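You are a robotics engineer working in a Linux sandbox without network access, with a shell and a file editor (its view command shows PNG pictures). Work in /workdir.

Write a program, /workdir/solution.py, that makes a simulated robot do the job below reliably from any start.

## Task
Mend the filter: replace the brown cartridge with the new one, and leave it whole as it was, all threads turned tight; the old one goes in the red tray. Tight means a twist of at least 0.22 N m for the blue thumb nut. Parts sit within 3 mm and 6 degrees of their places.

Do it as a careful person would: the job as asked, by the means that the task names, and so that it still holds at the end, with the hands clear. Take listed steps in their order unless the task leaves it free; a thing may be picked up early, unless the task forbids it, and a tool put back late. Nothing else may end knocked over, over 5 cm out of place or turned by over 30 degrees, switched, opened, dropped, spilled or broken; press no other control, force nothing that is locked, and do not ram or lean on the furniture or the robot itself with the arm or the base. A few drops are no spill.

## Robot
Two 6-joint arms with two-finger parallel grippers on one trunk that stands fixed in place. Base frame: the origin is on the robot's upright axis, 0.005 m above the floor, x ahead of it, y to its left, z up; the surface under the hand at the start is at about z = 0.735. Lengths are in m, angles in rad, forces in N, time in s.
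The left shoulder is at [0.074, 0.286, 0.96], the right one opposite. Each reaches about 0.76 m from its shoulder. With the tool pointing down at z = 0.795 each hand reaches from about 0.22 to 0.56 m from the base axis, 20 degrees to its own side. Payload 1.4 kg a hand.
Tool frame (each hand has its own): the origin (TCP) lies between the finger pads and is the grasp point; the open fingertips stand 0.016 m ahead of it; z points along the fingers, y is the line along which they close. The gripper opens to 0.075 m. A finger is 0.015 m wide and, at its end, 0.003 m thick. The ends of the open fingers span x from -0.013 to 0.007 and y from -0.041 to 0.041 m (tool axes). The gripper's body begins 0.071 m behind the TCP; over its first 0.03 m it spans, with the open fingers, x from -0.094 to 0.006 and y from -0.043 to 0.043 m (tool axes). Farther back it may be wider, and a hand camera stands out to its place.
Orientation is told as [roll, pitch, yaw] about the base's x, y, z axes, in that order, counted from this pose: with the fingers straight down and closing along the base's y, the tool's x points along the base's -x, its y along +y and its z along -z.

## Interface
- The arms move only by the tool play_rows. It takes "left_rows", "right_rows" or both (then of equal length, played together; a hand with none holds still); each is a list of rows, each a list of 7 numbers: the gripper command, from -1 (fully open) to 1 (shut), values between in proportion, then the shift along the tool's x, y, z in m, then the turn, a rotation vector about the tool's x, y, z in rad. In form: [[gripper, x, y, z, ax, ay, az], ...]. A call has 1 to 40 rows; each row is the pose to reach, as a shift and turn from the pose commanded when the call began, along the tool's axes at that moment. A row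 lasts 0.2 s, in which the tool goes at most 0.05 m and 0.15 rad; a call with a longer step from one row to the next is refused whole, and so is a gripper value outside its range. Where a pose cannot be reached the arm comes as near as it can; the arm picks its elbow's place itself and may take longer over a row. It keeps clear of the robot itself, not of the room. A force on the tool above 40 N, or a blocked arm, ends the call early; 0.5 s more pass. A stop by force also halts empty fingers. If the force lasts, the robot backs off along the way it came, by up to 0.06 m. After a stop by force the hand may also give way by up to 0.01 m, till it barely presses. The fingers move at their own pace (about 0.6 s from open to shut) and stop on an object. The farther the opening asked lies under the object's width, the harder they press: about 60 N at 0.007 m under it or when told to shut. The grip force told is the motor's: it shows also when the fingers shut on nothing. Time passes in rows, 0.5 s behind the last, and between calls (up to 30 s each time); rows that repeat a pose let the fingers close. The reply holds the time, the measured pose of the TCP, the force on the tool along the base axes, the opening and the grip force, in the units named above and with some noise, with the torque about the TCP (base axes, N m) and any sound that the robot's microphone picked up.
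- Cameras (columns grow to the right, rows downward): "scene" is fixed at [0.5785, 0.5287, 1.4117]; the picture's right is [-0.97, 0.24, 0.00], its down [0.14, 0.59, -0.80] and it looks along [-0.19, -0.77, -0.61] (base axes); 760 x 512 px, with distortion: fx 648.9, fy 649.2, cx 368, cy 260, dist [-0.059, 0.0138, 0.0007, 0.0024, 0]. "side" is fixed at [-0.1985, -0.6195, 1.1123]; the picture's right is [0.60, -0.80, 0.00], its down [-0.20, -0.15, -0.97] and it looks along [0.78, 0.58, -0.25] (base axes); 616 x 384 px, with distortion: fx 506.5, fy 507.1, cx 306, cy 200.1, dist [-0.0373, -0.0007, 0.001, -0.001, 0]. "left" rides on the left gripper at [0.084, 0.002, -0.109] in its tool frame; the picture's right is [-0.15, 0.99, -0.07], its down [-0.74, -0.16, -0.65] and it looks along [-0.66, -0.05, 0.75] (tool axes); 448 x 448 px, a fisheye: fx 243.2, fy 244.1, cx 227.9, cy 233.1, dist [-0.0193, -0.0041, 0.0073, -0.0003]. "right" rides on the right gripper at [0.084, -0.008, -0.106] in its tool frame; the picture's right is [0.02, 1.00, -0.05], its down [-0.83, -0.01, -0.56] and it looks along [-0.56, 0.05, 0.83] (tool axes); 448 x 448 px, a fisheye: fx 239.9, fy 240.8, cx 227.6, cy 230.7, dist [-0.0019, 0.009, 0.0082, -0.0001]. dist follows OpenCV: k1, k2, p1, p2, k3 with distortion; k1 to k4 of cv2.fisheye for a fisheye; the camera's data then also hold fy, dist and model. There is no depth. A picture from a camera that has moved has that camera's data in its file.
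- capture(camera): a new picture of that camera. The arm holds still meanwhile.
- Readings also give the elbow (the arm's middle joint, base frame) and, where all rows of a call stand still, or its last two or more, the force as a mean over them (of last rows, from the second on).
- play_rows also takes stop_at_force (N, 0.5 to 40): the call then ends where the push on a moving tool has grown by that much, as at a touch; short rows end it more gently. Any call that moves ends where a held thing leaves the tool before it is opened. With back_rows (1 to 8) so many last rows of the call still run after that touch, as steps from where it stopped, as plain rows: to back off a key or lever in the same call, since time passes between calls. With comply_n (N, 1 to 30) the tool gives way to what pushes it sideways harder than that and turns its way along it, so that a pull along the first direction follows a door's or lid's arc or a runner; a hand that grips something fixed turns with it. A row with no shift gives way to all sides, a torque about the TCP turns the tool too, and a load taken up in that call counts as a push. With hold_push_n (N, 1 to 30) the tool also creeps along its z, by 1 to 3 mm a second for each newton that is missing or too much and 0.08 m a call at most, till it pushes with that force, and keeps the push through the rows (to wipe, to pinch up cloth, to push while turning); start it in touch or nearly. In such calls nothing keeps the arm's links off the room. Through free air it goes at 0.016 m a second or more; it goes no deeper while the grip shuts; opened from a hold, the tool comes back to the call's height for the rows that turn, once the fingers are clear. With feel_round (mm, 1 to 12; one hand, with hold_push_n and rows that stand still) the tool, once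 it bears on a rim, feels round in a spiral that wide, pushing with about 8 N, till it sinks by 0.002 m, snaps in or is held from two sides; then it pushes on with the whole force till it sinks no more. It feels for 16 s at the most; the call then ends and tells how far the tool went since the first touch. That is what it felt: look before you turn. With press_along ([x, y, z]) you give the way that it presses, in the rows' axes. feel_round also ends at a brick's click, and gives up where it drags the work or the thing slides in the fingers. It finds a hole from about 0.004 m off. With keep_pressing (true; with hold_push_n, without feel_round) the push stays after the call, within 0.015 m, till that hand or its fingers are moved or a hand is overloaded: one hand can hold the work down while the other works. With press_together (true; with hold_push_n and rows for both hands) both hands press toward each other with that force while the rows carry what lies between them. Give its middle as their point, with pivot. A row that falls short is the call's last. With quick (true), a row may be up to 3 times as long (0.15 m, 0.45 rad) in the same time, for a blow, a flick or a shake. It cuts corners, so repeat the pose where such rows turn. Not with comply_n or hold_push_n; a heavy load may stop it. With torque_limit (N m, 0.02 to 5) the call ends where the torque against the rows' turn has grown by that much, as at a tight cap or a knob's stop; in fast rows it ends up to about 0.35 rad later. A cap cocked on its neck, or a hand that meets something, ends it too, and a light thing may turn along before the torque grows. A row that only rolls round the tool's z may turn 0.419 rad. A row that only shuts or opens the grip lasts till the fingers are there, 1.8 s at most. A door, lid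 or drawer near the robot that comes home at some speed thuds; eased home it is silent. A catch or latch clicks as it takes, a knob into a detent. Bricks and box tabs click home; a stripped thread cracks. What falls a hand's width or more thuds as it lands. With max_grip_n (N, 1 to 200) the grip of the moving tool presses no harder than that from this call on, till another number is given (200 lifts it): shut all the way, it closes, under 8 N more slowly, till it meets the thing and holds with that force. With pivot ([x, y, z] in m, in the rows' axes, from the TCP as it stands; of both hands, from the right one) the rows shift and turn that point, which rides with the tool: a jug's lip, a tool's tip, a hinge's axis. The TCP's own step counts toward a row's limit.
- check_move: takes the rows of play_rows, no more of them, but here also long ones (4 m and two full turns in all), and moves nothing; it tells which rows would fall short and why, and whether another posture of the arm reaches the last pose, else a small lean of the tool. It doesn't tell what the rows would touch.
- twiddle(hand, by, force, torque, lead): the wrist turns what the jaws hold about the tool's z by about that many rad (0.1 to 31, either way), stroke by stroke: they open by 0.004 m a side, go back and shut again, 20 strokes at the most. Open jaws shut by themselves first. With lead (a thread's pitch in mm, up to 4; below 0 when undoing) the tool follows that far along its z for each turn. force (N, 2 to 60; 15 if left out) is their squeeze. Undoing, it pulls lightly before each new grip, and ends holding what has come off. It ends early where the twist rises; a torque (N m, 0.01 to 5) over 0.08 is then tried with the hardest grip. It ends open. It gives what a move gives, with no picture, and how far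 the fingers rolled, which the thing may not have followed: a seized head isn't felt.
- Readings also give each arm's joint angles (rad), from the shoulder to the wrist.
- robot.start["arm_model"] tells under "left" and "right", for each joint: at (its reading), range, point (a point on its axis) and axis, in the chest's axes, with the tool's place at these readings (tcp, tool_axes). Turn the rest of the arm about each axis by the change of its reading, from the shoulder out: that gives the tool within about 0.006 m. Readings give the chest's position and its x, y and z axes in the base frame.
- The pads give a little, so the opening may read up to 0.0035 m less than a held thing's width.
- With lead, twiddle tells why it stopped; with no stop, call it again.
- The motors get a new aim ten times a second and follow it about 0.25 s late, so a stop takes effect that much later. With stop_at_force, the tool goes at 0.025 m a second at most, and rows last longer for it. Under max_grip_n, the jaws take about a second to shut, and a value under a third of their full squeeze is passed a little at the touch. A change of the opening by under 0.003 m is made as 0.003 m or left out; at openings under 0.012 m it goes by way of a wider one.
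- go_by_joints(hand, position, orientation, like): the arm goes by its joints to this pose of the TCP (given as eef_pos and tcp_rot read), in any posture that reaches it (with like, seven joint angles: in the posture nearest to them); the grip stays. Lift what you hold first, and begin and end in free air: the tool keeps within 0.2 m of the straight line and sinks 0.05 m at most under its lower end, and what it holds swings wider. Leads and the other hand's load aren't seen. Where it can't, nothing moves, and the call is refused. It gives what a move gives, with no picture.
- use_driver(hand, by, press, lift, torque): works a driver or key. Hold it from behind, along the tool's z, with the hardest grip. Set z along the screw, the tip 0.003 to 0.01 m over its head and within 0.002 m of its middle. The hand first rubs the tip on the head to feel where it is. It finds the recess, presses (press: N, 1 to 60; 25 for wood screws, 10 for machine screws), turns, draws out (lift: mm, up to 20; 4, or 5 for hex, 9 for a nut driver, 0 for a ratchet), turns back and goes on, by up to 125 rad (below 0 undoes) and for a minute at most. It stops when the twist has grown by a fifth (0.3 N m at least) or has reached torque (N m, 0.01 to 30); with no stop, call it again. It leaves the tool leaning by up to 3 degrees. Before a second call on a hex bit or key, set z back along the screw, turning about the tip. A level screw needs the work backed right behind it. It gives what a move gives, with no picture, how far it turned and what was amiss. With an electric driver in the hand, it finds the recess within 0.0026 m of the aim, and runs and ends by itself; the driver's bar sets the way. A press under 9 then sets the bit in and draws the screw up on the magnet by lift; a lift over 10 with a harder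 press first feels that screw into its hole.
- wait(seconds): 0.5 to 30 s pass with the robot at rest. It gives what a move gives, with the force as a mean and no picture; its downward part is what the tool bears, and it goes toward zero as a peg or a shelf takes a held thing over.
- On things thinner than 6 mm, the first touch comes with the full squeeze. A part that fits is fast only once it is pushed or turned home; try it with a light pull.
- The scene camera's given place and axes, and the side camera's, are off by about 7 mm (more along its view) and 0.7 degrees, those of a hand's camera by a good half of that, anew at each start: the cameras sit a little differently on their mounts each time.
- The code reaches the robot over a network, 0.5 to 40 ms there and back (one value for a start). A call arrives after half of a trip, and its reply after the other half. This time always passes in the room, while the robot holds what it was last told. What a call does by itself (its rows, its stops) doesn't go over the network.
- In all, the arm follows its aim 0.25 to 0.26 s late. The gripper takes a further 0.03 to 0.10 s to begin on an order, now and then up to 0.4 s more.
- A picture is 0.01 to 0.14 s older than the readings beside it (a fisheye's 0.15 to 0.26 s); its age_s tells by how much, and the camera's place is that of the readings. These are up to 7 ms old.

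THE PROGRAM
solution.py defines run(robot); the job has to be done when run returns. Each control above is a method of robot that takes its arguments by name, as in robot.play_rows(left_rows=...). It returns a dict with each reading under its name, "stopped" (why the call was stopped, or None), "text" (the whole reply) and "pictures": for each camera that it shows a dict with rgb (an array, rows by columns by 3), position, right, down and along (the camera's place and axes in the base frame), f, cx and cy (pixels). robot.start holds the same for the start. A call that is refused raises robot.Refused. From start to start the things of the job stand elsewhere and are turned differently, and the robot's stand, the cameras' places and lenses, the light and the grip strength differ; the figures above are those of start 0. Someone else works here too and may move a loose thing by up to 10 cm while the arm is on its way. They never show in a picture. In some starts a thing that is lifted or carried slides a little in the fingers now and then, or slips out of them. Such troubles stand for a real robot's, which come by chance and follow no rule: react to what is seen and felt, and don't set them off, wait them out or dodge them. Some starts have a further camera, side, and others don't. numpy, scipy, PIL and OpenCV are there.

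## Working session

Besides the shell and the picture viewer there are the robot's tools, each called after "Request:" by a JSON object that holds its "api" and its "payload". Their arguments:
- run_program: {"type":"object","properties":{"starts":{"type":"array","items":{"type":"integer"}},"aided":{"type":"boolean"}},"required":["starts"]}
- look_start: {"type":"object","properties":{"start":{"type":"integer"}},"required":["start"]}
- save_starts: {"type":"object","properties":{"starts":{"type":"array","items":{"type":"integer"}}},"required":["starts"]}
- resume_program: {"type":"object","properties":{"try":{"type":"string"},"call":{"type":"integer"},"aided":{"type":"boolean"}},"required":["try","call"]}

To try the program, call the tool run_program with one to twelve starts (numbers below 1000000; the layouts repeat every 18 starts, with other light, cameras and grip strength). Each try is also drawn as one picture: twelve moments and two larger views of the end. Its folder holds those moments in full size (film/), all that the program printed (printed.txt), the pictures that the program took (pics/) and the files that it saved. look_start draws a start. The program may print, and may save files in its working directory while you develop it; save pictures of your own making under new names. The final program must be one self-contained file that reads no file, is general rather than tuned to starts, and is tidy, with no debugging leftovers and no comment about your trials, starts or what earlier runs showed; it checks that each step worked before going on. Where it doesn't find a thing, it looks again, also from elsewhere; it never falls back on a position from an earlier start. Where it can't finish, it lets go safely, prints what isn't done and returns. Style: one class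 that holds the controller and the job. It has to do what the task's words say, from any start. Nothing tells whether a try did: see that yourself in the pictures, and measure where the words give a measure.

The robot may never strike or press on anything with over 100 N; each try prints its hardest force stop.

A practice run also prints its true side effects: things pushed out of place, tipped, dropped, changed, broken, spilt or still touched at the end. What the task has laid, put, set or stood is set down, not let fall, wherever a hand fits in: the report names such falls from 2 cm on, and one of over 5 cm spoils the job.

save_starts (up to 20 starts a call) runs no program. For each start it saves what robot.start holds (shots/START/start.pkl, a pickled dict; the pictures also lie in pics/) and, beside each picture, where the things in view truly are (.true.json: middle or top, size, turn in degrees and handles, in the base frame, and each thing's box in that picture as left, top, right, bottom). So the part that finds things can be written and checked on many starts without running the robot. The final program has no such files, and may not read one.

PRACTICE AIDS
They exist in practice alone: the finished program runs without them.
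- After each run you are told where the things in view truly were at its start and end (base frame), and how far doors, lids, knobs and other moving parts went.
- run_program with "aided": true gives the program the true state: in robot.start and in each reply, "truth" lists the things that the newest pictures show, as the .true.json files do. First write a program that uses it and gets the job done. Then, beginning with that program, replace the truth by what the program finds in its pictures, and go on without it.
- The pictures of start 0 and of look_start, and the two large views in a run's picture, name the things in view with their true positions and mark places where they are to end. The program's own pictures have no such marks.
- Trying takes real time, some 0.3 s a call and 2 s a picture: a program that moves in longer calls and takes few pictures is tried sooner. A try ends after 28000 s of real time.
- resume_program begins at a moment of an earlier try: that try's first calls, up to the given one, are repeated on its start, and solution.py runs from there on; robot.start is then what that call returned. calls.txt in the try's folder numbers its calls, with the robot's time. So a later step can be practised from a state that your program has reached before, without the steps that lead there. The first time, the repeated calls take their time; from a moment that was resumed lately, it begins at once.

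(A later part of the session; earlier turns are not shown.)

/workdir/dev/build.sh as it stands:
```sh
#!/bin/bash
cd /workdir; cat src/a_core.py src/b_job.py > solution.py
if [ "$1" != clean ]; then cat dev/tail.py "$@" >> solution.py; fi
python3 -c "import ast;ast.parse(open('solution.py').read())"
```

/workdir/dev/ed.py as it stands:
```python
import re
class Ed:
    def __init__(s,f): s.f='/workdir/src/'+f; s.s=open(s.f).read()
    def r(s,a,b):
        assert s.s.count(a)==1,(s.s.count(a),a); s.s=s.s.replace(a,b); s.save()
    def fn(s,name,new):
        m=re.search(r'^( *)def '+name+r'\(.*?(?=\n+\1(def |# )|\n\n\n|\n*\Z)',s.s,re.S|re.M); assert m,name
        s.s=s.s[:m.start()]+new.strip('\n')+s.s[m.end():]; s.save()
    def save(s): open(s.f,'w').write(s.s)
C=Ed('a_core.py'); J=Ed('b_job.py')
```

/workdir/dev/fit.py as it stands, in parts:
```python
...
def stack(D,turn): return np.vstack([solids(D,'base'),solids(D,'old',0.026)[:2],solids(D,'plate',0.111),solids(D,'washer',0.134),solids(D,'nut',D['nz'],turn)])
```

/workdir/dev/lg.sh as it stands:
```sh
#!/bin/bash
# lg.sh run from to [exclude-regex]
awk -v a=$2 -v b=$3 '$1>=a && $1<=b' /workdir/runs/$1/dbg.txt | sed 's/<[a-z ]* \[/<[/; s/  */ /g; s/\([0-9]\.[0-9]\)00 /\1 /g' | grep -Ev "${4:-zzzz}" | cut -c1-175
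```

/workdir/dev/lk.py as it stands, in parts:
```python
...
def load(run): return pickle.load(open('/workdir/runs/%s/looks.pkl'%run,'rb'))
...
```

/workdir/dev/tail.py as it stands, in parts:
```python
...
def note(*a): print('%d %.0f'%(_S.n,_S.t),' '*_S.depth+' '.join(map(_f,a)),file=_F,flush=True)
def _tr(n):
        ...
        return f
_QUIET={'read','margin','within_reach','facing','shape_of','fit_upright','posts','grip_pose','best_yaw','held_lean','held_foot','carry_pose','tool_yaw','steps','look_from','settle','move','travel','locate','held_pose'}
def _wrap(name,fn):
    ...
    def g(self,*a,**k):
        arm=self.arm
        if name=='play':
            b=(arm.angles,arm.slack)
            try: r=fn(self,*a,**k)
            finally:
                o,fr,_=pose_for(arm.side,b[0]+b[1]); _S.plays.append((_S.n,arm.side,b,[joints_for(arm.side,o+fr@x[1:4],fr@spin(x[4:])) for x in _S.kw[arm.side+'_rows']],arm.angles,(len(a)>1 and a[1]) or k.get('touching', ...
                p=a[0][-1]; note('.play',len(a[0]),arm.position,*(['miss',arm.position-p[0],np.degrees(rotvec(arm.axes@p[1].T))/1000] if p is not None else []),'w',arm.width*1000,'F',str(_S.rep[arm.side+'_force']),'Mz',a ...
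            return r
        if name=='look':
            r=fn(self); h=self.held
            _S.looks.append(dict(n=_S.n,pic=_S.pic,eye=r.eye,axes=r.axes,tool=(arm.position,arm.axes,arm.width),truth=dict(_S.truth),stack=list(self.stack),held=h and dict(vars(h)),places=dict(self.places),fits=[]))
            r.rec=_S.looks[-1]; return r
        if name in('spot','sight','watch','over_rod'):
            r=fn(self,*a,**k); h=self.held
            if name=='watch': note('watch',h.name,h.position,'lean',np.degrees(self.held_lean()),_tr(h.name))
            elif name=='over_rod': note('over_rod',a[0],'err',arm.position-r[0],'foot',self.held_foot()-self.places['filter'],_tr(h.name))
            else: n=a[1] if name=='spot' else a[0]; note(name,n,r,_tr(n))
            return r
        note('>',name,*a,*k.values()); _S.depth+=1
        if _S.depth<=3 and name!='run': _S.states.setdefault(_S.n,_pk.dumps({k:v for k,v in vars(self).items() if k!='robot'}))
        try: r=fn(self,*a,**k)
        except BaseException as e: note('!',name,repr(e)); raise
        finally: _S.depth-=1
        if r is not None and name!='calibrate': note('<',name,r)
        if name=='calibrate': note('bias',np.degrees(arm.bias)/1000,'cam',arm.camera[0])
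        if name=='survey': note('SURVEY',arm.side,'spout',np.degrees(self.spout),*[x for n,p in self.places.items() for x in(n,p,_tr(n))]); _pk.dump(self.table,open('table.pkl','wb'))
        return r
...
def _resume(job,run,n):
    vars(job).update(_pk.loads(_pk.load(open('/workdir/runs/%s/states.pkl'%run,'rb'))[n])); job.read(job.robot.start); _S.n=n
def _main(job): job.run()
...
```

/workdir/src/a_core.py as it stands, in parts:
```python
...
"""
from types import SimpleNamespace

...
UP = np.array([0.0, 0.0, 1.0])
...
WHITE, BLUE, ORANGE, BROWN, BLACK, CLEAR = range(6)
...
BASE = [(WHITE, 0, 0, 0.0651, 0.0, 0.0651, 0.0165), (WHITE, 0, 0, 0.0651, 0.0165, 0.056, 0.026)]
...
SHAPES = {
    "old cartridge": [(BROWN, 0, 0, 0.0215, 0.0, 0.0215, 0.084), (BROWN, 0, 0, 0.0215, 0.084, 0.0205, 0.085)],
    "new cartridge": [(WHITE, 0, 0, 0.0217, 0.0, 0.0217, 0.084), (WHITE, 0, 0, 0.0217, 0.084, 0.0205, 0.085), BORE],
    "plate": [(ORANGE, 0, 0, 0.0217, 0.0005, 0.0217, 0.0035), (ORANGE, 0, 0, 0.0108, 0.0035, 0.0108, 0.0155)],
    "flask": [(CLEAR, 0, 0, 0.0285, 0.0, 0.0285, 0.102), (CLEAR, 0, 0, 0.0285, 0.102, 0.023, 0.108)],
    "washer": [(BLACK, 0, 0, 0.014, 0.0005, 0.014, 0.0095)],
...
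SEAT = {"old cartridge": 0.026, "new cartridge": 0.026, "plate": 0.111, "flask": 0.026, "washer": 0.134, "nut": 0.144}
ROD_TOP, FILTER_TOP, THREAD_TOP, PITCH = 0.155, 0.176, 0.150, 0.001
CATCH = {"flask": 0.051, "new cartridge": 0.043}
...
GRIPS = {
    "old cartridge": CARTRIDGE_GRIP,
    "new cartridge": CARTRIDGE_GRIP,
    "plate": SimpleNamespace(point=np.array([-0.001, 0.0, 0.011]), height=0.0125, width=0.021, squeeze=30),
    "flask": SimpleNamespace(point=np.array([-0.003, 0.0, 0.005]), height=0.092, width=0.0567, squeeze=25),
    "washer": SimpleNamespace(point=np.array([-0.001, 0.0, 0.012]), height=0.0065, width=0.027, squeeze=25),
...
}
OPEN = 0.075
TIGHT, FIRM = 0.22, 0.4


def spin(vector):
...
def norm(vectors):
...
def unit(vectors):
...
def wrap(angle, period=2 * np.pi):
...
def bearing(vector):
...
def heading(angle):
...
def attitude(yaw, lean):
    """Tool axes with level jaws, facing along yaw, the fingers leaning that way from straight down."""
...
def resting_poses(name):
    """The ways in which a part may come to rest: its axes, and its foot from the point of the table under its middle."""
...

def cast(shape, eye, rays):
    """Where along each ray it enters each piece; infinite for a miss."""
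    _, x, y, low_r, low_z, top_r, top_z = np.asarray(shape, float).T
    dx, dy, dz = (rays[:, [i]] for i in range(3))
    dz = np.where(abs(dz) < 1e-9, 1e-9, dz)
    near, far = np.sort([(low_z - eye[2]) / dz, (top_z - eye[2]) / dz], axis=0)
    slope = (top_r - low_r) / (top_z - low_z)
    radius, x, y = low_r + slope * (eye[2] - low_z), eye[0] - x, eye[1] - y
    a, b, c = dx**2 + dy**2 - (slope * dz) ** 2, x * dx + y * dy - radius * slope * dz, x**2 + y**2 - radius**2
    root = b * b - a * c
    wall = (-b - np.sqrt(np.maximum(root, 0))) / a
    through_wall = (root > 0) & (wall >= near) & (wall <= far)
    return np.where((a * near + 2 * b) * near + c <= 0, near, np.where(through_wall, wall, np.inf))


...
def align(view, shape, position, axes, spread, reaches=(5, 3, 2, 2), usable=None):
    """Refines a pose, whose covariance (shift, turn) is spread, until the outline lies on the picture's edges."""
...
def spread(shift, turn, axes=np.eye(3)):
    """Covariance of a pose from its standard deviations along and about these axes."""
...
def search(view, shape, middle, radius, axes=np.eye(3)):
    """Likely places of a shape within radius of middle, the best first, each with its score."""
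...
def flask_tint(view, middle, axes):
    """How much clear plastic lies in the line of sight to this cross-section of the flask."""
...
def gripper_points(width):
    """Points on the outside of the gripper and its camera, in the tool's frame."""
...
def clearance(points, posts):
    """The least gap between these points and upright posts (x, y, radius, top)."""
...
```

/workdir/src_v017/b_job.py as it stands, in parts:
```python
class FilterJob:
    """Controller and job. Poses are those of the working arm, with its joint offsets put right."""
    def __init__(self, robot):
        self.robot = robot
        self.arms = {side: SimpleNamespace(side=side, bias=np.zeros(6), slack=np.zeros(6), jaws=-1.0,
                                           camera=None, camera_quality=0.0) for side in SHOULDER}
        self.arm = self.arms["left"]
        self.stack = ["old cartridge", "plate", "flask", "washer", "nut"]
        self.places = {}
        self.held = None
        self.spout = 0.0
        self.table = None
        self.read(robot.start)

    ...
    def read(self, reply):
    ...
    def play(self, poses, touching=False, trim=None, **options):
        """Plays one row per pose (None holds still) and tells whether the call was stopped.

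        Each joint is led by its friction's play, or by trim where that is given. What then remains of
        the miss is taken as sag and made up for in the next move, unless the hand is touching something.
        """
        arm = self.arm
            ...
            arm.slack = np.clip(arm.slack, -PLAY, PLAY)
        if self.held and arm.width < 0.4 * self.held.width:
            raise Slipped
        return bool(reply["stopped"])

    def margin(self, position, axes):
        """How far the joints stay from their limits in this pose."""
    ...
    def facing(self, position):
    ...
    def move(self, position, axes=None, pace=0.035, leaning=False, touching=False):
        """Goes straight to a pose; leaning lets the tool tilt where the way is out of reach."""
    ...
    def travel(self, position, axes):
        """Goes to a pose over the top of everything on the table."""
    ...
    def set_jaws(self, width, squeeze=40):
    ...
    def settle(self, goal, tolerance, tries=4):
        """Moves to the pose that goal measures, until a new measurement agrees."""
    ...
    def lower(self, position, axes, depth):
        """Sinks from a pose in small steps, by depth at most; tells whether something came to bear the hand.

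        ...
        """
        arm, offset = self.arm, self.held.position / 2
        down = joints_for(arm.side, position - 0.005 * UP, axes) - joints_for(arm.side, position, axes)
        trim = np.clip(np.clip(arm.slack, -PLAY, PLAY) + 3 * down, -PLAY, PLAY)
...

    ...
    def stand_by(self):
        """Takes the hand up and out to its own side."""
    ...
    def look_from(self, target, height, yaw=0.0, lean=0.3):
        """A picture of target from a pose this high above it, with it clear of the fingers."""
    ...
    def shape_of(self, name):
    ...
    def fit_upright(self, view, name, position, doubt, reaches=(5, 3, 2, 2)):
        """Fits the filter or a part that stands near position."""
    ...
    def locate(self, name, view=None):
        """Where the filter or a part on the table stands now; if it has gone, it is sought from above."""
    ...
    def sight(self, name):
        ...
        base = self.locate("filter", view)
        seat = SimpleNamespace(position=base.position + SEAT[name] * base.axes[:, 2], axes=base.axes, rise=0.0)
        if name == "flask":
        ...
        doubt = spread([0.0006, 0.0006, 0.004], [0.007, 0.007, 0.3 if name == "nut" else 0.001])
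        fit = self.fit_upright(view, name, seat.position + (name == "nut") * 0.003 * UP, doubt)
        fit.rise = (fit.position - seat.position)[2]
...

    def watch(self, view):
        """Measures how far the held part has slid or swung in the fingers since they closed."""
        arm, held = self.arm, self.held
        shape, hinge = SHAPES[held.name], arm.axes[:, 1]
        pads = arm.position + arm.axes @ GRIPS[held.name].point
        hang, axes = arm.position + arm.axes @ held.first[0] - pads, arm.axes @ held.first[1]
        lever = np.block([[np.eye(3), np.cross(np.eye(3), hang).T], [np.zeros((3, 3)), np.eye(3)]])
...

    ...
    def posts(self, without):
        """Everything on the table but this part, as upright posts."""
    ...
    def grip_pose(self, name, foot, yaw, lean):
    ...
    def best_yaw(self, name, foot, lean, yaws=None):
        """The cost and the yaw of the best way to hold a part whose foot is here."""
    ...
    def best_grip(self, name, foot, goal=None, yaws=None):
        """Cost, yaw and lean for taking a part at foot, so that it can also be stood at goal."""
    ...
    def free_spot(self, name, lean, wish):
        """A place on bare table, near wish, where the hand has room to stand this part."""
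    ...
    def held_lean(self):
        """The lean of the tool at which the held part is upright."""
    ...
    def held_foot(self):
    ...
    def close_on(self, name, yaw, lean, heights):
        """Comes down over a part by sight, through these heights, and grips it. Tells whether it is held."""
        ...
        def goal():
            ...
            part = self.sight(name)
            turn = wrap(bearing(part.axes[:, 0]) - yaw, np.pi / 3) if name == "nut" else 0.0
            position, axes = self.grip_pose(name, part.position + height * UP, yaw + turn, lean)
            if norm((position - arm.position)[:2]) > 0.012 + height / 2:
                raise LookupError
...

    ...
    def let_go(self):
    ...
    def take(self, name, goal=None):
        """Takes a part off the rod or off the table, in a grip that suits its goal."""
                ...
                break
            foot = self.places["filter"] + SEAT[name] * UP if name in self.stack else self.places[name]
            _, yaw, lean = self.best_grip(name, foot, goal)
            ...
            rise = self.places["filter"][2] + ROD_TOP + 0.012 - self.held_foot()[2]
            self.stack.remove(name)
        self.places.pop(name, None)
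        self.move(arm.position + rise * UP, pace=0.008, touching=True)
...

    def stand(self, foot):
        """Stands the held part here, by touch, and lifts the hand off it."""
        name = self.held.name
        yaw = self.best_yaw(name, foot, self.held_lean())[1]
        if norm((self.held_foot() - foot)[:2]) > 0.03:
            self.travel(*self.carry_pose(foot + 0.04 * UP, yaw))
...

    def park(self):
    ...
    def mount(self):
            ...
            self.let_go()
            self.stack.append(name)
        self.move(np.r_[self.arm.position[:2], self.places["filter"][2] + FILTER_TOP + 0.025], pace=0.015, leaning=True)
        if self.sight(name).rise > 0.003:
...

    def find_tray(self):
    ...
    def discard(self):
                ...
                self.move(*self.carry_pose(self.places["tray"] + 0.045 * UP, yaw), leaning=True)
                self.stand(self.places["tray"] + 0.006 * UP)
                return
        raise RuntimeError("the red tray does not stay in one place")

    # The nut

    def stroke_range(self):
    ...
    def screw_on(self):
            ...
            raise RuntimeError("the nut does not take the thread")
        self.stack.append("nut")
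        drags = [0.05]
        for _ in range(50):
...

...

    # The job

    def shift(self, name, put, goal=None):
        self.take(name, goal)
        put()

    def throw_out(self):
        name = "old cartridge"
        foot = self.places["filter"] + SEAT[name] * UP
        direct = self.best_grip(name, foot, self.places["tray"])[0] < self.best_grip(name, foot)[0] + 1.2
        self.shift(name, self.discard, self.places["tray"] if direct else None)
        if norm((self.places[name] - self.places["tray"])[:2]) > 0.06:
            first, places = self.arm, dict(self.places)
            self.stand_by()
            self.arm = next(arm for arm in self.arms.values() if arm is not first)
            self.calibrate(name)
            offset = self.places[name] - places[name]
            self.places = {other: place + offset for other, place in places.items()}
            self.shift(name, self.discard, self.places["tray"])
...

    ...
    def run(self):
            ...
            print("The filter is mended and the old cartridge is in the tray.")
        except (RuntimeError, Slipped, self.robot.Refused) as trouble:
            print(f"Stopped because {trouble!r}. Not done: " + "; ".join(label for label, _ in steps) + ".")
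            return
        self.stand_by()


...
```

```bash
cd /workdir && PYTHONPATH=dev python3 - <<'E'
from ed import *
J.r('''        self.stack = ["old cartridge", "plate", "flask", "washer", "nut"]
        self.places = {}
''','''        self.stack = {name: height for name, height in SEAT.items() if name != "new cartridge"}
        self.places = {}
        self.fallen = {}
''')
J.r('''        if self.held and arm.width < 0.4 * self.held.width:
            raise Slipped
''','''        if self.held and (arm.width < 0.4 * self.held.width or "left the tool" in str(reply["stopped"])):
            name, foot, self.held = self.held.name, self.held_foot(), None
            if name not in self.stack:
                self.places[name] = np.r_[foot[:2], self.places["filter"][2]]
            raise RuntimeError(f"the {name} slipped out of the fingers")
''')
J.r('''        arm, offset = self.arm, self.held.position / 2
''','''        arm, offset = self.arm, self.held.position / 2 if self.held else np.zeros(3)
''')
J.fn('fit_upright','''
    def refine(self, view, name, position, axes, doubt, reaches=(5, 3, 2, 2)):
        """Fits the filter or a part that is near this pose."""
        def usable(points, materials):
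            return (materials == WHITE) | ((points[:, 2] > position[2] + 0.045) & (materials != BLUE))

        guesses = [(position, axes @ spin(turn * UP)) for turn in np.radians([0, 15, 30, 45] if name == "nut" else [0])]
        if name == "flask" and axes[2, 2] > 0.5:
            guesses = [(position + depth * unit(position - view.eye), axes) for depth in (0, 0.003, -0.003, 0.006, -0.006)]
            reaches = (2, 2, 2)
        fits = [align(view, self.shape_of(name), *guess, doubt, reaches, usable if name == "filter" else None) for guess in guesses]
        return max(fits, key=lambda fit: fit.quality)
''')
J.fn('spot','''
    def spot(self, view, name, middle, radius, tilt=0.007, axes=None):
        """The fit of something that rests on the table within radius of middle, or None."""
        axes = self.fallen.get(name, np.eye(3)) if axes is None else axes
        doubt = spread([0.01, 0.01, 0.003 + tilt / 4], [tilt, tilt, 0.3 if name == "nut" or axes[2, 2] < 0.5 else 0.001])
        for position, score in search(view, self.shape_of(name), middle, radius, axes)[:3]:
            if score > 0.25:
                fit = self.refine(view, name, position, axes, doubt, (8, 5, 3, 2, 2) if name == "filter" else (4, 3, 2, 2))
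                fit.score = score
                if fit.quality > (0.55 if name in ("flask", "filter") or radius < 0.03 else 0.7):
                    return fit
        return None
''')
J.r('''base.position + SEAT[name] * base.axes[:, 2], axes=base.axes, rise=0.0)''','''base.position + self.stack[name] * base.axes[:, 2], axes=base.axes, rise=0.0)''')
J.r('''self.fit_upright(view, name, seat.position + (name == "nut") * 0.003 * UP, doubt)''','''self.refine(view, name, seat.position + (name == "nut") * 0.003 * UP, np.eye(3), doubt)''')
J.r('''        arm, held = self.arm, self.held
        shape, hinge''','''        arm, held = self.arm, self.held
        if held.name in self.fallen:
            return
        shape, hinge''')
J.r('''            turn = wrap(bearing(part.axes[:, 0]) - yaw, np.pi / 3) if name == "nut" else 0.0
            position, axes = self.grip_pose(name, part.position + height * UP, yaw + turn, lean)
''','''            yaws = grip_yaws(name, part.axes)
            turn = 0.0 if yaws is None else min(wrap(yaws - yaw), key=abs)
            position, axes = self.grip_pose(name, as_if_upright(name, part) + height * UP, yaw + turn, lean)
''')
C.r('''def cast(''','''def middle_of(name, part):
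    return part.position + SHAPES[name][-1][6] / 2 * part.axes[:, 2]


def grip_yaws(name, axes):
    """The yaws at which the jaws close squarely on a part with these axes; None where any will do."""
    if abs(axes[2, 2]) < 0.5:
        return bearing(axes[:, 2]) + np.array([0.0, np.pi])
    return bearing(axes[:, 0]) + np.arange(6) * np.pi / 3 if name == "nut" else None


def as_if_upright(name, part):
    """The foot of an upright part that would be gripped at the same place as this one."""
    grip, upward = GRIPS[name], part.axes[2, 2]
    if upward > 0.5:
        return part.position
    table = part.position[2] - (grip.width / 2 if upward > -0.5 else SHAPES[name][-1][6])
    hold = part.position + grip.height * part.axes[:, 2]
    return np.r_[hold[:2], max(hold[2], table + 0.019 - grip.point[2]) - grip.height]


def cast(''')
J.r('''self.places["filter"] + SEAT[name] * UP if name in self.stack else self.places[name]''','''self.places["filter"] + self.stack[name] * UP if name in self.stack else self.places[name]''')
J.r('''            self.stack.remove(name)
''','''            del self.stack[name]
''')
J.r('''            self.stack.append(name)
''','''            self.stack[name] = SEAT[name]
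''')
J.r('''        self.stack.append("nut")
''','''        self.stack["nut"] = SEAT["nut"]
''')
J.r('''    def stand(self, foot):
        """Stands the held part here, by touch, and lifts the hand off it."""
        name = self.held.name
        yaw = self.best_yaw(name, foot, self.held_lean())[1]
''','''    def stand(self, foot, next_lean=None):
        """Stands the held part here, by touch, and lifts the hand off it. It may be turned to suit its next grip."""
        name = self.held.name
        yaw = self.best_yaw(name, foot, next_lean or self.held_lean())[1]
''')
J.r('''                self.stand(self.places["tray"] + 0.006 * UP)
                return
''','''                self.stand(self.places["tray"] + 0.006 * UP)
                self.move(self.arm.position + 0.09 * UP, leaning=True)
                if norm((self.find_tray() - self.places[name])[:2]) > IN_TRAY:
                    raise RuntimeError(f"the {name} is not in the tray")
                return
''')
C.r('''OPEN = 0.075
''','''OPEN = 0.075
IN_TRAY = 0.05
''')
J.r('''self.places["tray"])[:2]) > 0.06:''','''self.places["tray"])[:2]) > IN_TRAY:''')
J.r('''    # The job

''','''    # Mishaps

    def feel_on_rod(self, name):
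        """Feels beside the rod for the top of a part; if it is there, it joins the stack."""
        arm, length = self.arm, SHAPES[name][-1][6]
        highest = CATCH.get(name, THREAD_TOP if name == "nut" else SEAT[name])
        _, yaw, lean = self.best_grip(name, self.places["filter"] + SEAT[name] * UP)
        axes = attitude(yaw, lean)
        tips = axes[:, 2] * 0.016 - 0.006 * abs(np.sin(lean)) * UP
        arm.jaws = 1 - 1.3 * GRIPS[name].width / OPEN
        self.travel(self.places["filter"] + (FILTER_TOP + 0.02) * UP - tips, axes)
        for height in (FILTER_TOP + 0.01, highest + length + 0.008):
            pose = self.settle(lambda: (self.locate("filter").position + height * UP - tips, axes), 0.002, tries=3)
        if self.lower(*pose, highest - SEAT[name] + 0.012):
            foot = (arm.position + tips - self.places["filter"])[2] - length
            if foot > SEAT[name] - 0.005:
                self.stack[name] = foot if foot > SEAT[name] + 0.005 else SEAT[name]
                del self.places[name]
        self.move(arm.position + 0.02 * UP, pace=0.01, touching=True)

    def spot_any(self, views, name, middle, radius):
        """The fits, one a view, for the way of resting that suits a part best; None if there is none."""
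        choices = []
        for axes, foot in resting_poses(name):
            fits = [self.spot(view, name, middle + foot, radius, axes=axes) for view in views]
            if all(fits):
                on_base = norm((middle_of(name, fits[0]) - self.places["filter"])[:2]) < 0.065
                if on_base == (middle[2] > self.places["filter"][2] + 0.013):
                    choices.append(fits)
        return max(choices, key=lambda fits: sum(fit.quality + fit.score for fit in fits), default=None)

    def seek(self, name):
        """Looks for a part that has fallen or been knocked over, and notes where and how it rests."""
        base, length = self.places["filter"], SHAPES[name][-1][6]
        fell = np.r_[self.places[name][:2], base[2]]
        for yaw, radius in ((0.0, 0.16), (0.6, 0.24), (-0.6, 0.32), (0.0, 0.4)):
            view = self.look_from(fell, 0.28, yaw)
            for middle, extent in ((fell, radius), (base + BASE[-1][6] * UP, 0.06)):
                fits = self.spot_any([view], name, middle, extent)
                if fits:
                    middle = np.r_[middle_of(name, fits[0])[:2], middle[2]]
                    views = [self.look_from(middle, 0.22, turn) for turn in (yaw - 0.4, yaw + 0.4)]
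                    fits = self.spot_any(views, name, middle, 0.025)
                if not fits:
                    continue
                foot, axes = fits[-1].position, fits[-1].axes
                sense = (middle - fell) @ axes[:, 2]
                if name == "flask":
                    sense = sum(flask_tint(seen, fit.position + length * fit.axes[:, 2], fit.axes)
                                - flask_tint(seen, fit.position, fit.axes) for seen, fit in zip(views, fits))
                if abs(axes[2, 2]) < 0.5 and name != "nut" and sense < 0:
                    foot, axes = foot + length * axes[:, 2], spin(np.pi * UP) @ axes
                self.places[name] = foot
                self.fallen = {name: axes} if axes[2, 2] < 0.5 else {}
                return
        raise RuntimeError(f"the {name} is lost")

    def turn_over(self, name):
        """Gives a fallen part a quarter turn toward upright, or else lays it where the wrist can do that."""
        arm, grip, length = self.arm, GRIPS[name], SHAPES[name][-1][6]
        part = SimpleNamespace(position=self.places[name], axes=self.fallen[name])
        foot, yaws, lying = as_if_upright(name, part), grip_yaws(name, part.axes), part.axes[2, 2] > -0.5
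        if yaws is None:
            raise RuntimeError(f"the {name} lies upside down")
        choices = []
        for yaw, (first, last) in zip(yaws, 3 * QUARTER_TURNS[length > 0.05]):
            for lean in (first, 0.0, 0.2, 0.4):
                cost, turned = self.best_yaw(name, foot, lean, np.array([yaw]))
                choices.append((cost + (lean != first) * (1.5 + lean), turned, lean, first, last))
        _, yaw, lean, first, last = min(choices)
        arm.jaws = max(-1.0, 1 - 2 * (grip.width + 0.022) / OPEN)
        self.travel(*self.grip_pose(name, foot + 0.07 * UP, yaw, lean))
        if not self.close_on(name, yaw, lean, (0.045, 0.022, 0.008, 0.0)):
            return
        held, turns = self.held, lean == first
        middle, held.axes = middle_of(name, held), attitude(0.0, last if turns else lean).T
        held.position = middle - (length if turns and lying else max(grip.width, 0.03)) / 2 * held.axes[:, 2]
        del self.places[name]
        self.move(arm.position + 0.03 * UP, pace=0.008, touching=True)
        self.move(arm.position + 0.08 * UP, leaning=True)
        next_lean = last if turns else first
        self.stand(self.free_spot(name, next_lean, self.places["filter"]), next_lean)

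    def recover(self, name):
        """Frees the hand after a mishap, and brings a part that has got away back to where it can be taken."""
        arm = self.arm
        if self.held and name not in self.stack and name not in self.fallen:
            self.move(arm.position + 0.02 * UP, pace=0.008, touching=True)
            return
        self.held = None
        self.set_jaws(GRIPS[name].width + 0.018)
        self.move(arm.position + 0.02 * UP, pace=0.01, leaning=True)
        if name in self.stack:
            return
        if norm((self.places[name] - self.places["filter"])[:2]) < 0.02:
            self.feel_on_rod(name)
        if name in self.stack:
            self.take(name)
            self.park()
            return
        for _ in range(7):
            self.seek(name)
            if not self.fallen:
                return
            self.turn_over(name)
        raise RuntimeError(f"the {name} could not be stood upright")

    def withdraw(self):
        """Sets down whatever is still held, and takes the hand clear."""
        with suppress(RuntimeError, self.robot.Refused):
            if self.held and self.held.name not in self.stack:
                self.park()
            elif self.held:
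                self.let_go()
            self.stand_by()

    # The job

''')
C.r('''from types import''','''from contextlib import suppress
from types import''')
C.r('''OPEN = 0.075
''','''# The leans between which the wrist rights a fallen part, facing its top or its foot; for short parts and for tall ones.
QUARTER_TURNS = {False: [(-0.64, 0.8), (0.76, -0.68)], True: [(-0.61, 0.96), (0.72, -0.85)]}
OPEN = 0.075
''')
J.fn('shift','''
    def shift(self, name, put, goal=None):
        """Takes a part and puts it down; after a mishap it begins anew."""
        for attempt in range(ATTEMPTS):
            try:
                if attempt:
                    self.recover(name)
                if not self.held:
                    self.take(name, goal)
                put()
                return
            except RuntimeError as trouble:
                if attempt == ATTEMPTS - 1:
                    raise
                print(f"Trying again, because {trouble}.")
''')
C.r('''IN_TRAY = 0.05
''','''IN_TRAY = 0.05
ATTEMPTS = 5
''')
J.r('''        except (RuntimeError, Slipped, self.robot.Refused) as trouble:
            print(f"Stopped because {trouble!r}. Not done: " + "; ".join(label for label, _ in steps) + ".")
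            return
        self.stand_by()
''','''        except (RuntimeError, self.robot.Refused) as trouble:
            print(f"Stopped, because {trouble}. Not done: " + "; ".join(label for label, _ in steps) + ".")
        self.withdraw()
''')
E
sed -i "s/'fit_upright'/'refine','give','rod_height'/; s/stack=list(self.stack)/stack=dict(self.stack)/" dev/tail.py
python3 - <<'E'
s=open('/workdir/dev/tail.py').read()
s=s.replace("""            else: n=a[1]""","""            elif 'axes' not in k: n=a[1]""")
s=s.replace("""        if r is not None and name!='calibrate': note('<',name,r)
""","""        if r is not None and name!='calibrate': note('<',name,*(r if isinstance(r,list) else [r]))
        if name=='seek': note('SEEK',a[0],self.places[a[0]],self.fallen.get(a[0],np.eye(3))[:,2]/10,_tr(a[0]))
""")
s=s.replace("job.read(job.robot.start); _S.n=n","job.read(job.robot.start); _S.n=n; job.stack={k:SEAT[k] for k in job.stack} if isinstance(job.stack,list) else job.stack")
open('/workdir/dev/tail.py','w').write(s)
E
cat > dev/x5.py <<'E'

def _main(job):
    _resume(job,'017_start17',432)
    job.arm.slack=np.zeros(6)
    job.places['flask']=np.r_[job.held_foot()[:2],job.places['filter'][2]]
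    job.held=None
    job.recover('flask')
    job.shift('flask',job.mount,job.places['filter']+SEAT['flask']*UP)
E
dev/build.sh dev/x5.py; python3 -c "
import sys; sys.path[:0]=['src']
from a_core import *
print(attitude(0.5,np.pi/2)[:,2],heading(0.5))"
```

```text
[8.77582562e-01 4.79425539e-01 2.22044605e-16] [0.87758256 0.47942554 0.        ]
```

Request:
{"api": "resume_program", "payload": {"try": "017_start17", "call": 433, "aided": true}}

```text
start 17: the program ran to its end; ended at 696 s after 148 calls; force stops 0; side effects: none; picture: runs/019_start17/film.png
truly, at the start (base frame, m): white filter base middle [0.433, 0.431, 0.811], turned -129.0 degrees; new cartridge middle [0.45, 0.591, 0.776], turned 88.0 degrees; orange pressure plate middle [0.43, 0.447, 0.853], turned -129.0 degrees; clear flask middle [0.43, 0.447, 0.814], turned -129.0 degrees; black sealing washer middle [0.43, 0.447, 0.873], turned -129.0 degrees; blue thumb nut middle [0.43, 0.447, 0.891], turned 2.0 degrees; brown cartridge middle [0.43, 0.447, 0.802], turned -129.0 degrees; scrap top [0.436, 0.209, 0.738], turned -103.0 degrees; binder clip middle [0.211, 0.193, 0.742], turned -77.0 degrees
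truly, at the end (base frame, m): white filter base middle [0.433, 0.431, 0.811], turned -129.0 degrees; new cartridge middle [0.43, 0.447, 0.802], turned 102.0 degrees; orange pressure plate middle [0.43, 0.447, 0.853], turned -123.0 degrees; clear flask middle [0.288, 0.475, 0.762], turned 0.0 degrees; black sealing washer middle [0.32, 0.631, 0.739], turned -98.0 degrees; blue thumb nut middle [0.372, 0.581, 0.747], turned -10.0 degrees; brown cartridge middle [0.437, 0.208, 0.78], turned 165.0 degrees; scrap top [0.436, 0.209, 0.738], turned -103.0 degrees; binder clip middle [0.211, 0.193, 0.742], turned -77.0 degrees; red tray middle [0.436, 0.209, 0.748], turned -103.0 degrees
CRASH   job.recover('flask')
    ~~~~~~~~~~~^^^^^^^^^
  File "solution.py", line 1345, in g
    try: r=fn(self,*a,**k)
           ~~^^^^^^^^^^^^^
  File "solution.py", line 1225, in recover
    raise RuntimeError(f"the {name} could not be stood upright")
RuntimeError: the flask could not be stood upright
```

```bash
cd /workdir && dev/lg.sh 019_start17 430 520 'play 1 |spot flask|set_jaws|> spot_any' | head -90
```

```text
432 495 > recover flask
433 496 .play 2 [279.6 473.9 924.1] w 74.8 F [-0.6, -0.4, -0.7] Mz 0.020
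434 498 .play 6 [279.6 473.9 942.8] w 74.8 F [0.2, -0.1, -1.1] Mz -0.030
434 498 > seek flask
435 500 .play 7 [270.9 468.7 1007.5] w 74.8 F [0.6, 0.4, -0.8] Mz 0.050
436 500 < spot_any p=[181.1 525.4 751.5] q=0.743 s=0.835 tilt[10.9 56.3]
437 504 .play 8 [134.5 560.5 950.0] w 74.8 F [1.1, 0.1, 0.7] Mz 0.010
439 507 .play 12 [212.9 520.7 946.3] w 74.8 F [0.1, -0.7, -0.4] Mz 0.030
440 507 < spot_any p=[183.5 525.8 754.3] q=0.728 s=0.908 tilt[9.1 56.6] p=[179.8 527.0 754.5] q=0.727 s=0.867 tilt[11.3 56.2]
440 507 SEEK flask [179.8 527.0 754.5] [19.8 98.0 0.1] <[0.19, 0.573] z[0.723, 0.802] y-10.0 t90>
440 507 > turn_over flask
441 510 .play 9 [198.9 614.2 940.2] w 74.8 F [0.3, -2.9, -0.6] Mz 0.020
442 512 .play 9 [196.8 615.4 832.4] w 74.8 F [-0.1, -1.1, 0.9] Mz 0.010
442 512 > close_on flask 1.372 0.0 (0.045 0.022 0.008 0.000)
443 512 sight flask p=[179.9 522.8 755.0] q=0.667 s=0.935 tilt[10.2 56.4] <[0.19, 0.573] z[0.723, 0.802] y-10.0 t90>
444 514 .play 5 [194.9 609.0 804.6] w 74.8 F [0.5, 0.1, 0.0] Mz 0.030
445 514 sight flask p=[179.5 522.7 757.8] q=0.793 s=0.876 tilt[10.1 56.4] <[0.19, 0.573] z[0.723, 0.802] y-10.0 t90>
446 515 .play 5 [194.9 607.4 782.4] w 74.8 F [-1.7, -0.7, 1.4] Mz -0.060
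447 515 sight flask p=[179.4 522.4 757.9] q=0.624 s=0.809 tilt[10.6 56.3] <[0.19, 0.573] z[0.723, 0.802] y-10.0 t90>
448 517 .play 4 [195.1 606.0 769.1] w 74.8 F [-0.2, 0.5, 0.7] Mz -0.010
449 517 sight flask p=[179.9 521.5 758.1] q=0.605 s=0.819 tilt[10.8 56.3] <[0.19, 0.573] z[0.723, 0.802] y-10.0 t90>
450 518 .play 4 [195.6 607.9 761.5] w 74.8 F [-0.6, -1.1, 1.4] Mz 0.010
451 518 sight flask p=[178.8 522.2 755.5] q=0.655 s=0.812 tilt[11.6 56.1] <[0.19, 0.573] z[0.723, 0.802] y-10.0 t90>
452 520 .play 4 [196.4 608.5 760.8] w 74.8 F [-0.4, -1.5, 0.3] Mz 0.030
453 520 sight flask p=[179.1 522.2 755.9] q=0.728 s=0.775 tilt[11.6 56.1] <[0.19, 0.573] z[0.723, 0.802] y-10.0 t90>
454 521 .play 4 [196.6 608.7 761.6] w 74.8 F [0.0, -1.5, -0.2] Mz -0.010
455 521 sight flask p=[178.7 522.8 756.1] q=0.627 s=0.778 tilt[11.6 56.1] <[0.19, 0.573] z[0.723, 0.802] y-10.0 t90>
456 522 .play 4 [197.0 611.4 762.8] w 74.8 F [-0.2, -0.4, 1.4] Mz -0.020
457 524 .play 2 [197.8 611.8 762.5] w 57.0 F [0.6, -1.3, 0.4] Mz 0.020
457 524 < close_on True
458 526 .play 7 [197.9 610.3 785.1] w 57.0 F [-0.2, 2.2, -1.0] Mz -0.050
459 528 .play 7 [197.3 609.9 858.3] w 57.0 F [-0.1, -0.3, -2.7] Mz -0.020
459 528 < free_spot [283.0 477.5 727.1]
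459 528 > stand [283.0 477.5 727.1] -0.610
460 531 .play 8 [197.2 612.8 1026.6] w 57.0 F [0.4, 0.9, -2.0] Mz 0.000
461 532 .play 7 [282.8 512.3 1029.7] w 57.0 F [0.8, 0.6, 0.5] Mz -0.020
462 536 .play 15 [284.7 515.5 804.8] w 57.0 F [0.5, -0.3, 0.7] Mz -0.020
463 536 watch flask [37.1 0.1 33.8] lean 0.0 <[0.286, 0.477] z[0.764, 0.846] y1.0 t89>
464 538 .play 6 [283.7 512.4 767.0] w 57.0 F [0.1, -0.5, 0.0] Mz 0.010
464 538 > lower [284.0 514.5 768.9] M 0.025
470 542 < lower True
470 542 > let_go
472 544 .play 2 [283.1 512.8 759.8] w 75.1 F [-0.5, -0.4, 0.5] Mz 0.010
473 546 .play 7 [282.0 510.4 796.0] w 75.1 F [-0.1, 0.3, -0.3] Mz 0.020
473 546 > seek flask
474 549 .play 11 [281.3 508.4 939.9] w 75.1 F [-0.2, 0.7, -0.4] Mz -0.030
475 552 .play 12 [272.1 468.3 1010.8] w 75.1 F [0.1, 0.0, 0.7] Mz 0.040
476 552 < spot_any p=[294.6 423.8 747.8] q=0.792 s=0.973 tilt[-0.1 57.3]
477 555 .play 7 [245.2 498.1 951.3] w 75.1 F [0.4, -0.2, 0.3] Mz 0.030
479 558 .play 12 [297.6 421.9 945.3] w 75.1 F [-1.4, -0.2, -0.7] Mz 0.000
480 558 < spot_any p=[296.6 421.1 748.1] q=0.773 s=0.958 tilt[-0.4 57.3] p=[289.9 424.4 753.6] q=0.773 s=0.962 tilt[-0.1 57.3]
480 558 SEEK flask [289.9 424.4 753.6] [-0.2 100.0 0.0] <[0.288, 0.475] z[0.723, 0.802] y0.0 t90>
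480 558 > turn_over flask
481 561 .play 9 [290.2 515.0 939.5] w 75.1 F [-0.7, -1.9, -0.4] Mz -0.070
482 563 .play 9 [290.6 515.7 831.6] w 75.1 F [-1.3, -1.2, 2.3] Mz -0.010
482 563 > close_on flask 1.573 0.0 (0.045 0.022 0.008 0.000)
483 563 sight flask p=[288.0 423.2 753.7] q=0.686 s=0.927 tilt[-0.5 57.3] <[0.288, 0.475] z[0.723, 0.802] y0.0 t90>
484 565 .play 5 [287.3 511.0 804.0] w 75.1 F [1.1, 0.5, 1.0] Mz 0.010
485 565 sight flask p=[287.7 423.0 753.8] q=0.648 s=0.893 tilt[0.4 57.3] <[0.288, 0.475] z[0.723, 0.802] y0.0 t90>
486 567 .play 5 [288.7 512.1 782.3] w 75.1 F [0.4, 0.5, 0.3] Mz 0.000
488 570 .play 11 [287.2 511.0 934.6] w 75.1 F [1.0, -0.5, -0.9] Mz 0.030
489 573 .play 15 [296.7 427.0 1055.1] w 75.1 F [0.1, 0.5, -2.4] Mz 0.040
490 573 sight flask p=[294.9 425.2 742.2] q=0.778 s=0.958 tilt[-0.3 57.3] <[0.288, 0.475] z[0.723, 0.802] y0.0 t90>
490 573 < close_on False
490 573 > seek flask
491 575 .play 5 [297.3 425.0 1010.1] w 75.1 F [1.2, 0.7, 0.9] Mz 0.000
492 575 < spot_any p=[293.8 424.7 746.2] q=0.851 s=0.970 tilt[-0.1 57.3]
493 578 .play 6 [244.8 498.8 950.7] w 75.1 F [0.4, -0.1, 1.1] Mz 0.010
495 581 .play 12 [298.4 426.0 946.5] w 75.1 F [-1.1, 0.3, -1.3] Mz -0.020
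496 581 < spot_any p=[297.2 421.3 747.6] q=0.745 s=0.971 tilt[-1.0 57.3] p=[290.5 424.7 753.0] q=0.815 s=0.978 tilt[0.1 57.3]
496 581 SEEK flask [290.5 424.7 753.0] [0.1 100.0 -0.0] <[0.288, 0.475] z[0.723, 0.802] y0.0 t90>
496 581 > turn_over flask
497 584 .play 9 [288.9 513.0 940.7] w 75.1 F [-0.9, -1.1, -0.4] Mz -0.030
498 586 .play 9 [292.6 514.4 828.7] w 75.1 F [-0.6, 0.1, 0.9] Mz 0.020
498 586 > close_on flask 1.570 0.0 (0.045 0.022 0.008 0.000)
499 586 sight flask p=[287.8 422.6 752.0] q=0.785 s=0.938 tilt[-0.2 57.3] <[0.288, 0.475] z[0.723, 0.802] y0.0 t90>
500 588 .play 5 [286.2 510.2 803.2] w 75.1 F [0.3, -0.7, -0.1] Mz 0.080
502 590 .play 7 [284.5 508.5 932.6] w 75.1 F [-1.4, -1.3, -1.5] Mz 0.020
503 594 .play 15 [297.9 426.8 1053.6] w 75.1 F [-0.4, 0.4, -0.2] Mz 0.010
504 594 sight flask p=[295.0 424.8 742.6] q=0.789 s=0.975 tilt[-0.7 57.3] <[0.288, 0.475] z[0.723, 0.802] y0.0 t90>
504 594 < close_on False
504 594 > seek flask
505 596 .play 5 [298.4 426.1 1011.9] w 75.1 F [1.4, 0.4, 0.3] Mz 0.000
506 596 < spot_any p=[294.1 426.7 744.1] q=0.812 s=0.962 tilt[-0.4 57.3]
507 599 .play 6 [243.8 499.2 948.1] w 75.1 F [0.9, -0.1, 0.6] Mz 0.020
509 602 .play 12 [299.0 425.0 946.7] w 75.1 F [-1.0, 1.0, -0.5] Mz -0.030
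510 602 < spot_any p=[297.8 421.4 747.7] q=0.8 s=0.965 tilt[-1.5 57.3] p=[290.0 424.6 752.9] q=0.754 s=0.972 tilt[0.7 57.3]
510 602 SEEK flask [290.0 424.6 752.9] [1.2 100.0 0.0] <[0.288, 0.475] z[0.723, 0.802] y0.0 t90>
510 602 > turn_over flask
511 604 .play 9 [290.4 513.0 940.1] w 75.1 F [-1.2, -0.6, -0.5] Mz 0.000
```

```bash
cd /workdir && cat > dev/t5.py <<'E'
import pickle,sys
exec(open('/workdir/src/a_core.py').read()+open('/workdir/src/b_job.py').read())
def job_at(run,n):
    j=FilterJob.__new__(FilterJob); S=pickle.load(open('/workdir/runs/%s/states.pkl'%run,'rb')); vars(j).update(pickle.loads(S[max(k for k in S if k<=n)])); return j
if __name__=='__main__':
    j=job_at('019_start17',482); name='flask'
    part = SimpleNamespace(position=j.places[name], axes=j.fallen[name]); foot=as_if_upright(name,part)
    for yaw,(a,b) in zip(grip_yaws(name,part.axes),QUARTER_TURNS[True]):
        for l in (a,0):
            p,ax=j.grip_pose(name,foot,yaw,l); hand=p+gripper_points(0.075)@ax.T
            print(yaw,l,j.best_yaw(name,foot,l,np.array([yaw])),j.margin(p,ax),j.margin(p+0.03*UP,ax),clearance(hand,j.posts(name)),hand[:,0].min())
    print(j.best_yaw(name,np.array([.283,.4775,.727]),-0.61),j.facing(foot),j.spout)
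E
python3 dev/t5.py; python3 dev/lk.py 019_start17 3 1.2 - 455 485 487
```

```text
1.57310989592611 -0.61 (np.float64(4.8875384221176095), np.float64(1.57310989592611)) 0.3199281191295642 0.2536001293970034 -0.0002775090809177261 0.22598852197967023
1.57310989592611 0 (np.float64(1.2501054922761503), np.float64(1.57310989592611)) 0.9984466950572399 0.8956067459996124 0.007571282273929336 0.22603920405894784
4.714702549515903 0.72 (np.float64(40.99997650729469), np.float64(-1.568482757663683)) -0.5554105657856323 -0.5554105657856323 0.0056281327630568374 0.22611930423689408
4.714702549515903 0 (np.float64(15.032724025003686), np.float64(-1.568482757663683)) -0.16043753606040623 -0.16043753606040623 0.010515764942282999 0.22621272158899375
(np.float64(0.21816615649929122), np.float64(1.5449398197932527)) 0.7555801810784681 4.886921905584122
```

View /workdir/pics/o.png

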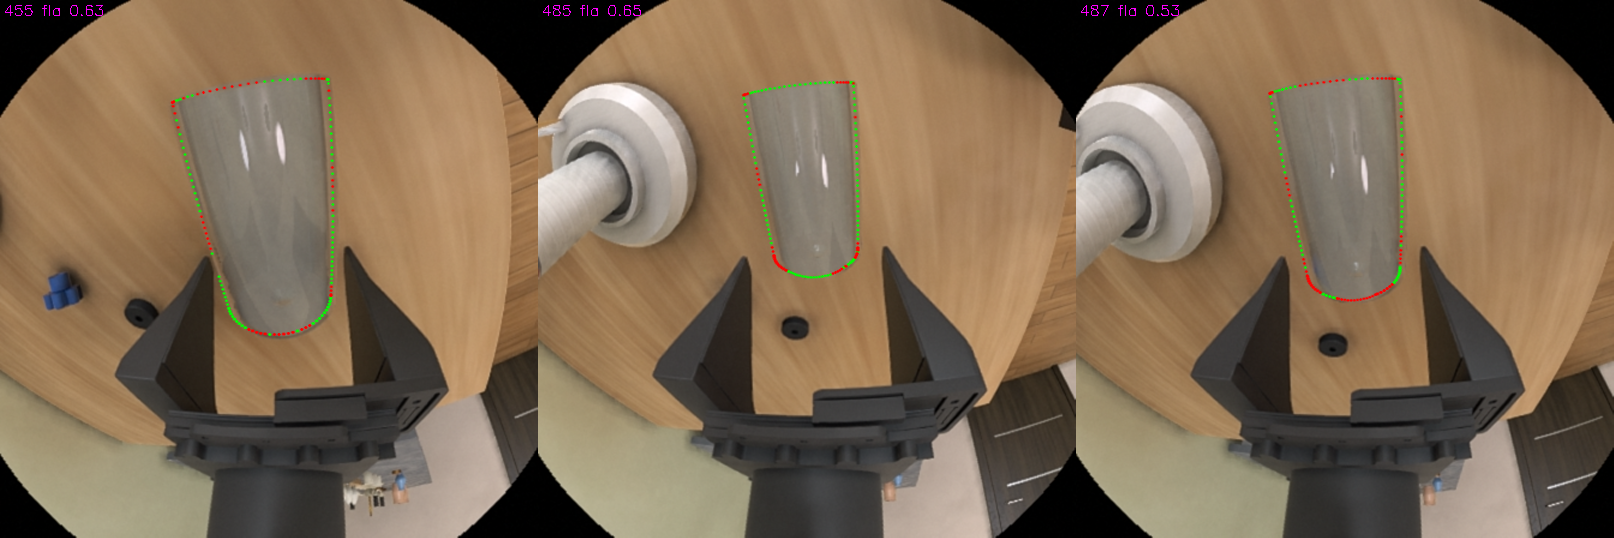

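```bash
cd /workdir && PYTHONPATH=dev python3 - <<'E'
from ed import *
J.fn('spot','''
    def spot(self, view, name, middle, radius, tilt=0.007, axes=None):
        """The fit of something that rests on the table within radius of middle, or None."""
        axes = self.fallen.get(name, np.eye(3)) if axes is None else axes
        fallen = axes[2, 2] < 0.5
        doubt = spread([0.01, 0.01, 0.003 + tilt / 4], [tilt, tilt, 0.3 if name == "nut" or fallen else 0.001])
        least = 0.55 if name in ("flask", "filter") or radius < 0.03 else 0.7
        for position, score in search(view, self.shape_of(name), middle, radius, axes)[:3]:
            if score > 0.25:
                fit = self.refine(view, name, position, axes, doubt, (8, 5, 3, 2, 2) if name == "filter" else (4, 3, 2, 2))
                fit.score = score
                if fit.quality > (1.15 - score if fallen else least):
                    return fit
        return None
''')
J.fn('best_yaw','''
    def best_yaw(self, name, foot, leans, yaws=None, offset=np.zeros(3)):
        """The cost and the yaw of the best way to hold a part whose foot is here, at one lean or at each of several.

        The offset, which turns with the hand, is that from the part's usual grip.
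        """
        base = self.places["filter"]
        on_rod = norm((foot - base)[:2]) < 0.02
        posts = self.posts(name)
        posts = posts[norm(posts[:, :2] - foot[:2]) > 0.02]
        rise = base[2] + ROD_TOP + 0.015 - foot[2] if on_rod else 0.03
        points = gripper_points(min(OPEN, GRIPS[name].width + 0.018))
        ahead, choices = self.facing(foot), []
        for yaw in ahead + (np.radians(np.arange(-100, 101, 10)) if yaws is None else wrap(yaws - ahead)):
            poses = [self.grip_pose(name, foot + spin(yaw * UP) @ offset, yaw, lean) for lean in np.atleast_1d(leans)]
            margin = min(self.margin(position + lift * UP, axes) for position, axes in poses for lift in (0, rise))
            hand = np.vstack([position + points @ axes.T for position, axes in poses])
            gap = min(clearance(hand, posts), hand[:, 0].min() - 0.165)
            cost = 0.25 * abs(yaw - ahead) + 5 * max(0.15 - margin, 0) + 60 * max(0.04 - margin, 0)
            choices.append((cost + 60 * max((0.012 if on_rod else 0.025) - gap, 0) + 600 * max(0.005 - gap, 0), yaw))
        return min(choices)
''')
J.r('''    def best_grip(self, name, foot, goal=None, yaws=None):''','''    def best_grip(self, name, foot, goal=None):''')
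J.r('''self.best_yaw(name, foot, lean, yaws)''','''self.best_yaw(name, foot, lean)''')
J.r('''    def free_spot(self, name, lean, wish):
        """A place on bare table, near wish, where the hand has room to stand this part."""''','''    def free_spot(self, name, leans, wish, offset=np.zeros(3)):
        """A place on bare table, near wish, where the hand has room to stand this part, and the yaw for it."""''')
J.r('''            choices.append((cost.min() + 0.3 * self.best_yaw(name, spot, lean)[0], spot))
''','''            effort, yaw = self.best_yaw(name, spot, leans, offset=offset)
            choices.append((cost.min() + 0.3 * effort, spot, yaw))
''')
J.r('''key=lambda choice: choice[0])[1]''','''key=lambda choice: choice[0])[1:]''')
J.r('''    def stand(self, foot, next_lean=None):
        """Stands the held part here, by touch, and lifts the hand off it. It may be turned to suit its next grip."""
        name = self.held.name
        yaw = self.best_yaw(name, foot, next_lean or self.held_lean())[1]
''','''    def stand(self, foot, yaw):
        """Stands the held part here, by touch, and lifts the hand off it."""
        name = self.held.name
''')
J.r('''self.stand(self.free_spot(name, self.held_lean(), self.places["filter"]))''','''self.stand(*self.free_spot(name, self.held_lean(), self.places["filter"]))''')
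J.r('''self.stand(self.free_spot(name, self.held_lean(), np''','''self.stand(*self.free_spot(name, self.held_lean(), np''')
J.r('''self.stand(self.places["tray"] + 0.006 * UP)''','''self.stand(self.places["tray"] + 0.006 * UP, yaw)''')
J.r('''        next_lean = last if turns else first
        self.stand(self.free_spot(name, next_lean, self.places["filter"]), next_lean)
''','''        leans = [self.held_lean()] + ([] if turns and lying else [first])
        offset = (grip.point - held.position) @ held.axes - grip.height * UP
        self.stand(*self.free_spot(name, leans, self.places["filter"], offset))
''')
J.r('''(lean != first) * (1.5 + lean)''','''(lean != first) * (2 + lean)''')
E
dev/build.sh dev/x5.py
```

```text
(no output)
```

Request:
{"api": "resume_program", "payload": {"try": "017_start17", "call": 433, "aided": true}}

```text
start 17: the program ran to its end; ended at 663 s after 134 calls; force stops 0; side effects: none; picture: runs/020_start17/film.png
truly, at the start (base frame, m): white filter base middle [0.433, 0.431, 0.811], turned -129.0 degrees; new cartridge middle [0.45, 0.591, 0.776], turned 88.0 degrees; orange pressure plate middle [0.43, 0.447, 0.853], turned -129.0 degrees; clear flask middle [0.43, 0.447, 0.814], turned -129.0 degrees; black sealing washer middle [0.43, 0.447, 0.873], turned -129.0 degrees; blue thumb nut middle [0.43, 0.447, 0.891], turned 2.0 degrees; brown cartridge middle [0.43, 0.447, 0.802], turned -129.0 degrees; scrap top [0.436, 0.209, 0.738], turned -103.0 degrees; binder clip middle [0.211, 0.193, 0.742], turned -77.0 degrees
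truly, at the end (base frame, m): white filter base middle [0.433, 0.431, 0.811], turned -129.0 degrees; new cartridge middle [0.43, 0.447, 0.802], turned 102.0 degrees; orange pressure plate middle [0.43, 0.447, 0.853], turned -123.0 degrees; clear flask middle [0.43, 0.448, 0.814], turned 22.0 degrees; black sealing washer middle [0.32, 0.631, 0.739], turned -98.0 degrees; blue thumb nut middle [0.372, 0.581, 0.747], turned -10.0 degrees; brown cartridge middle [0.437, 0.208, 0.78], turned 165.0 degrees; scrap top [0.436, 0.209, 0.738], turned -103.0 degrees; red tray middle [0.436, 0.209, 0.748], turned -103.0 degrees; leaflet middle [0.722, 0.328, 0.866], turned -63.0 degrees; binder clip middle [0.211, 0.193, 0.742], turned -77.0 degrees
```

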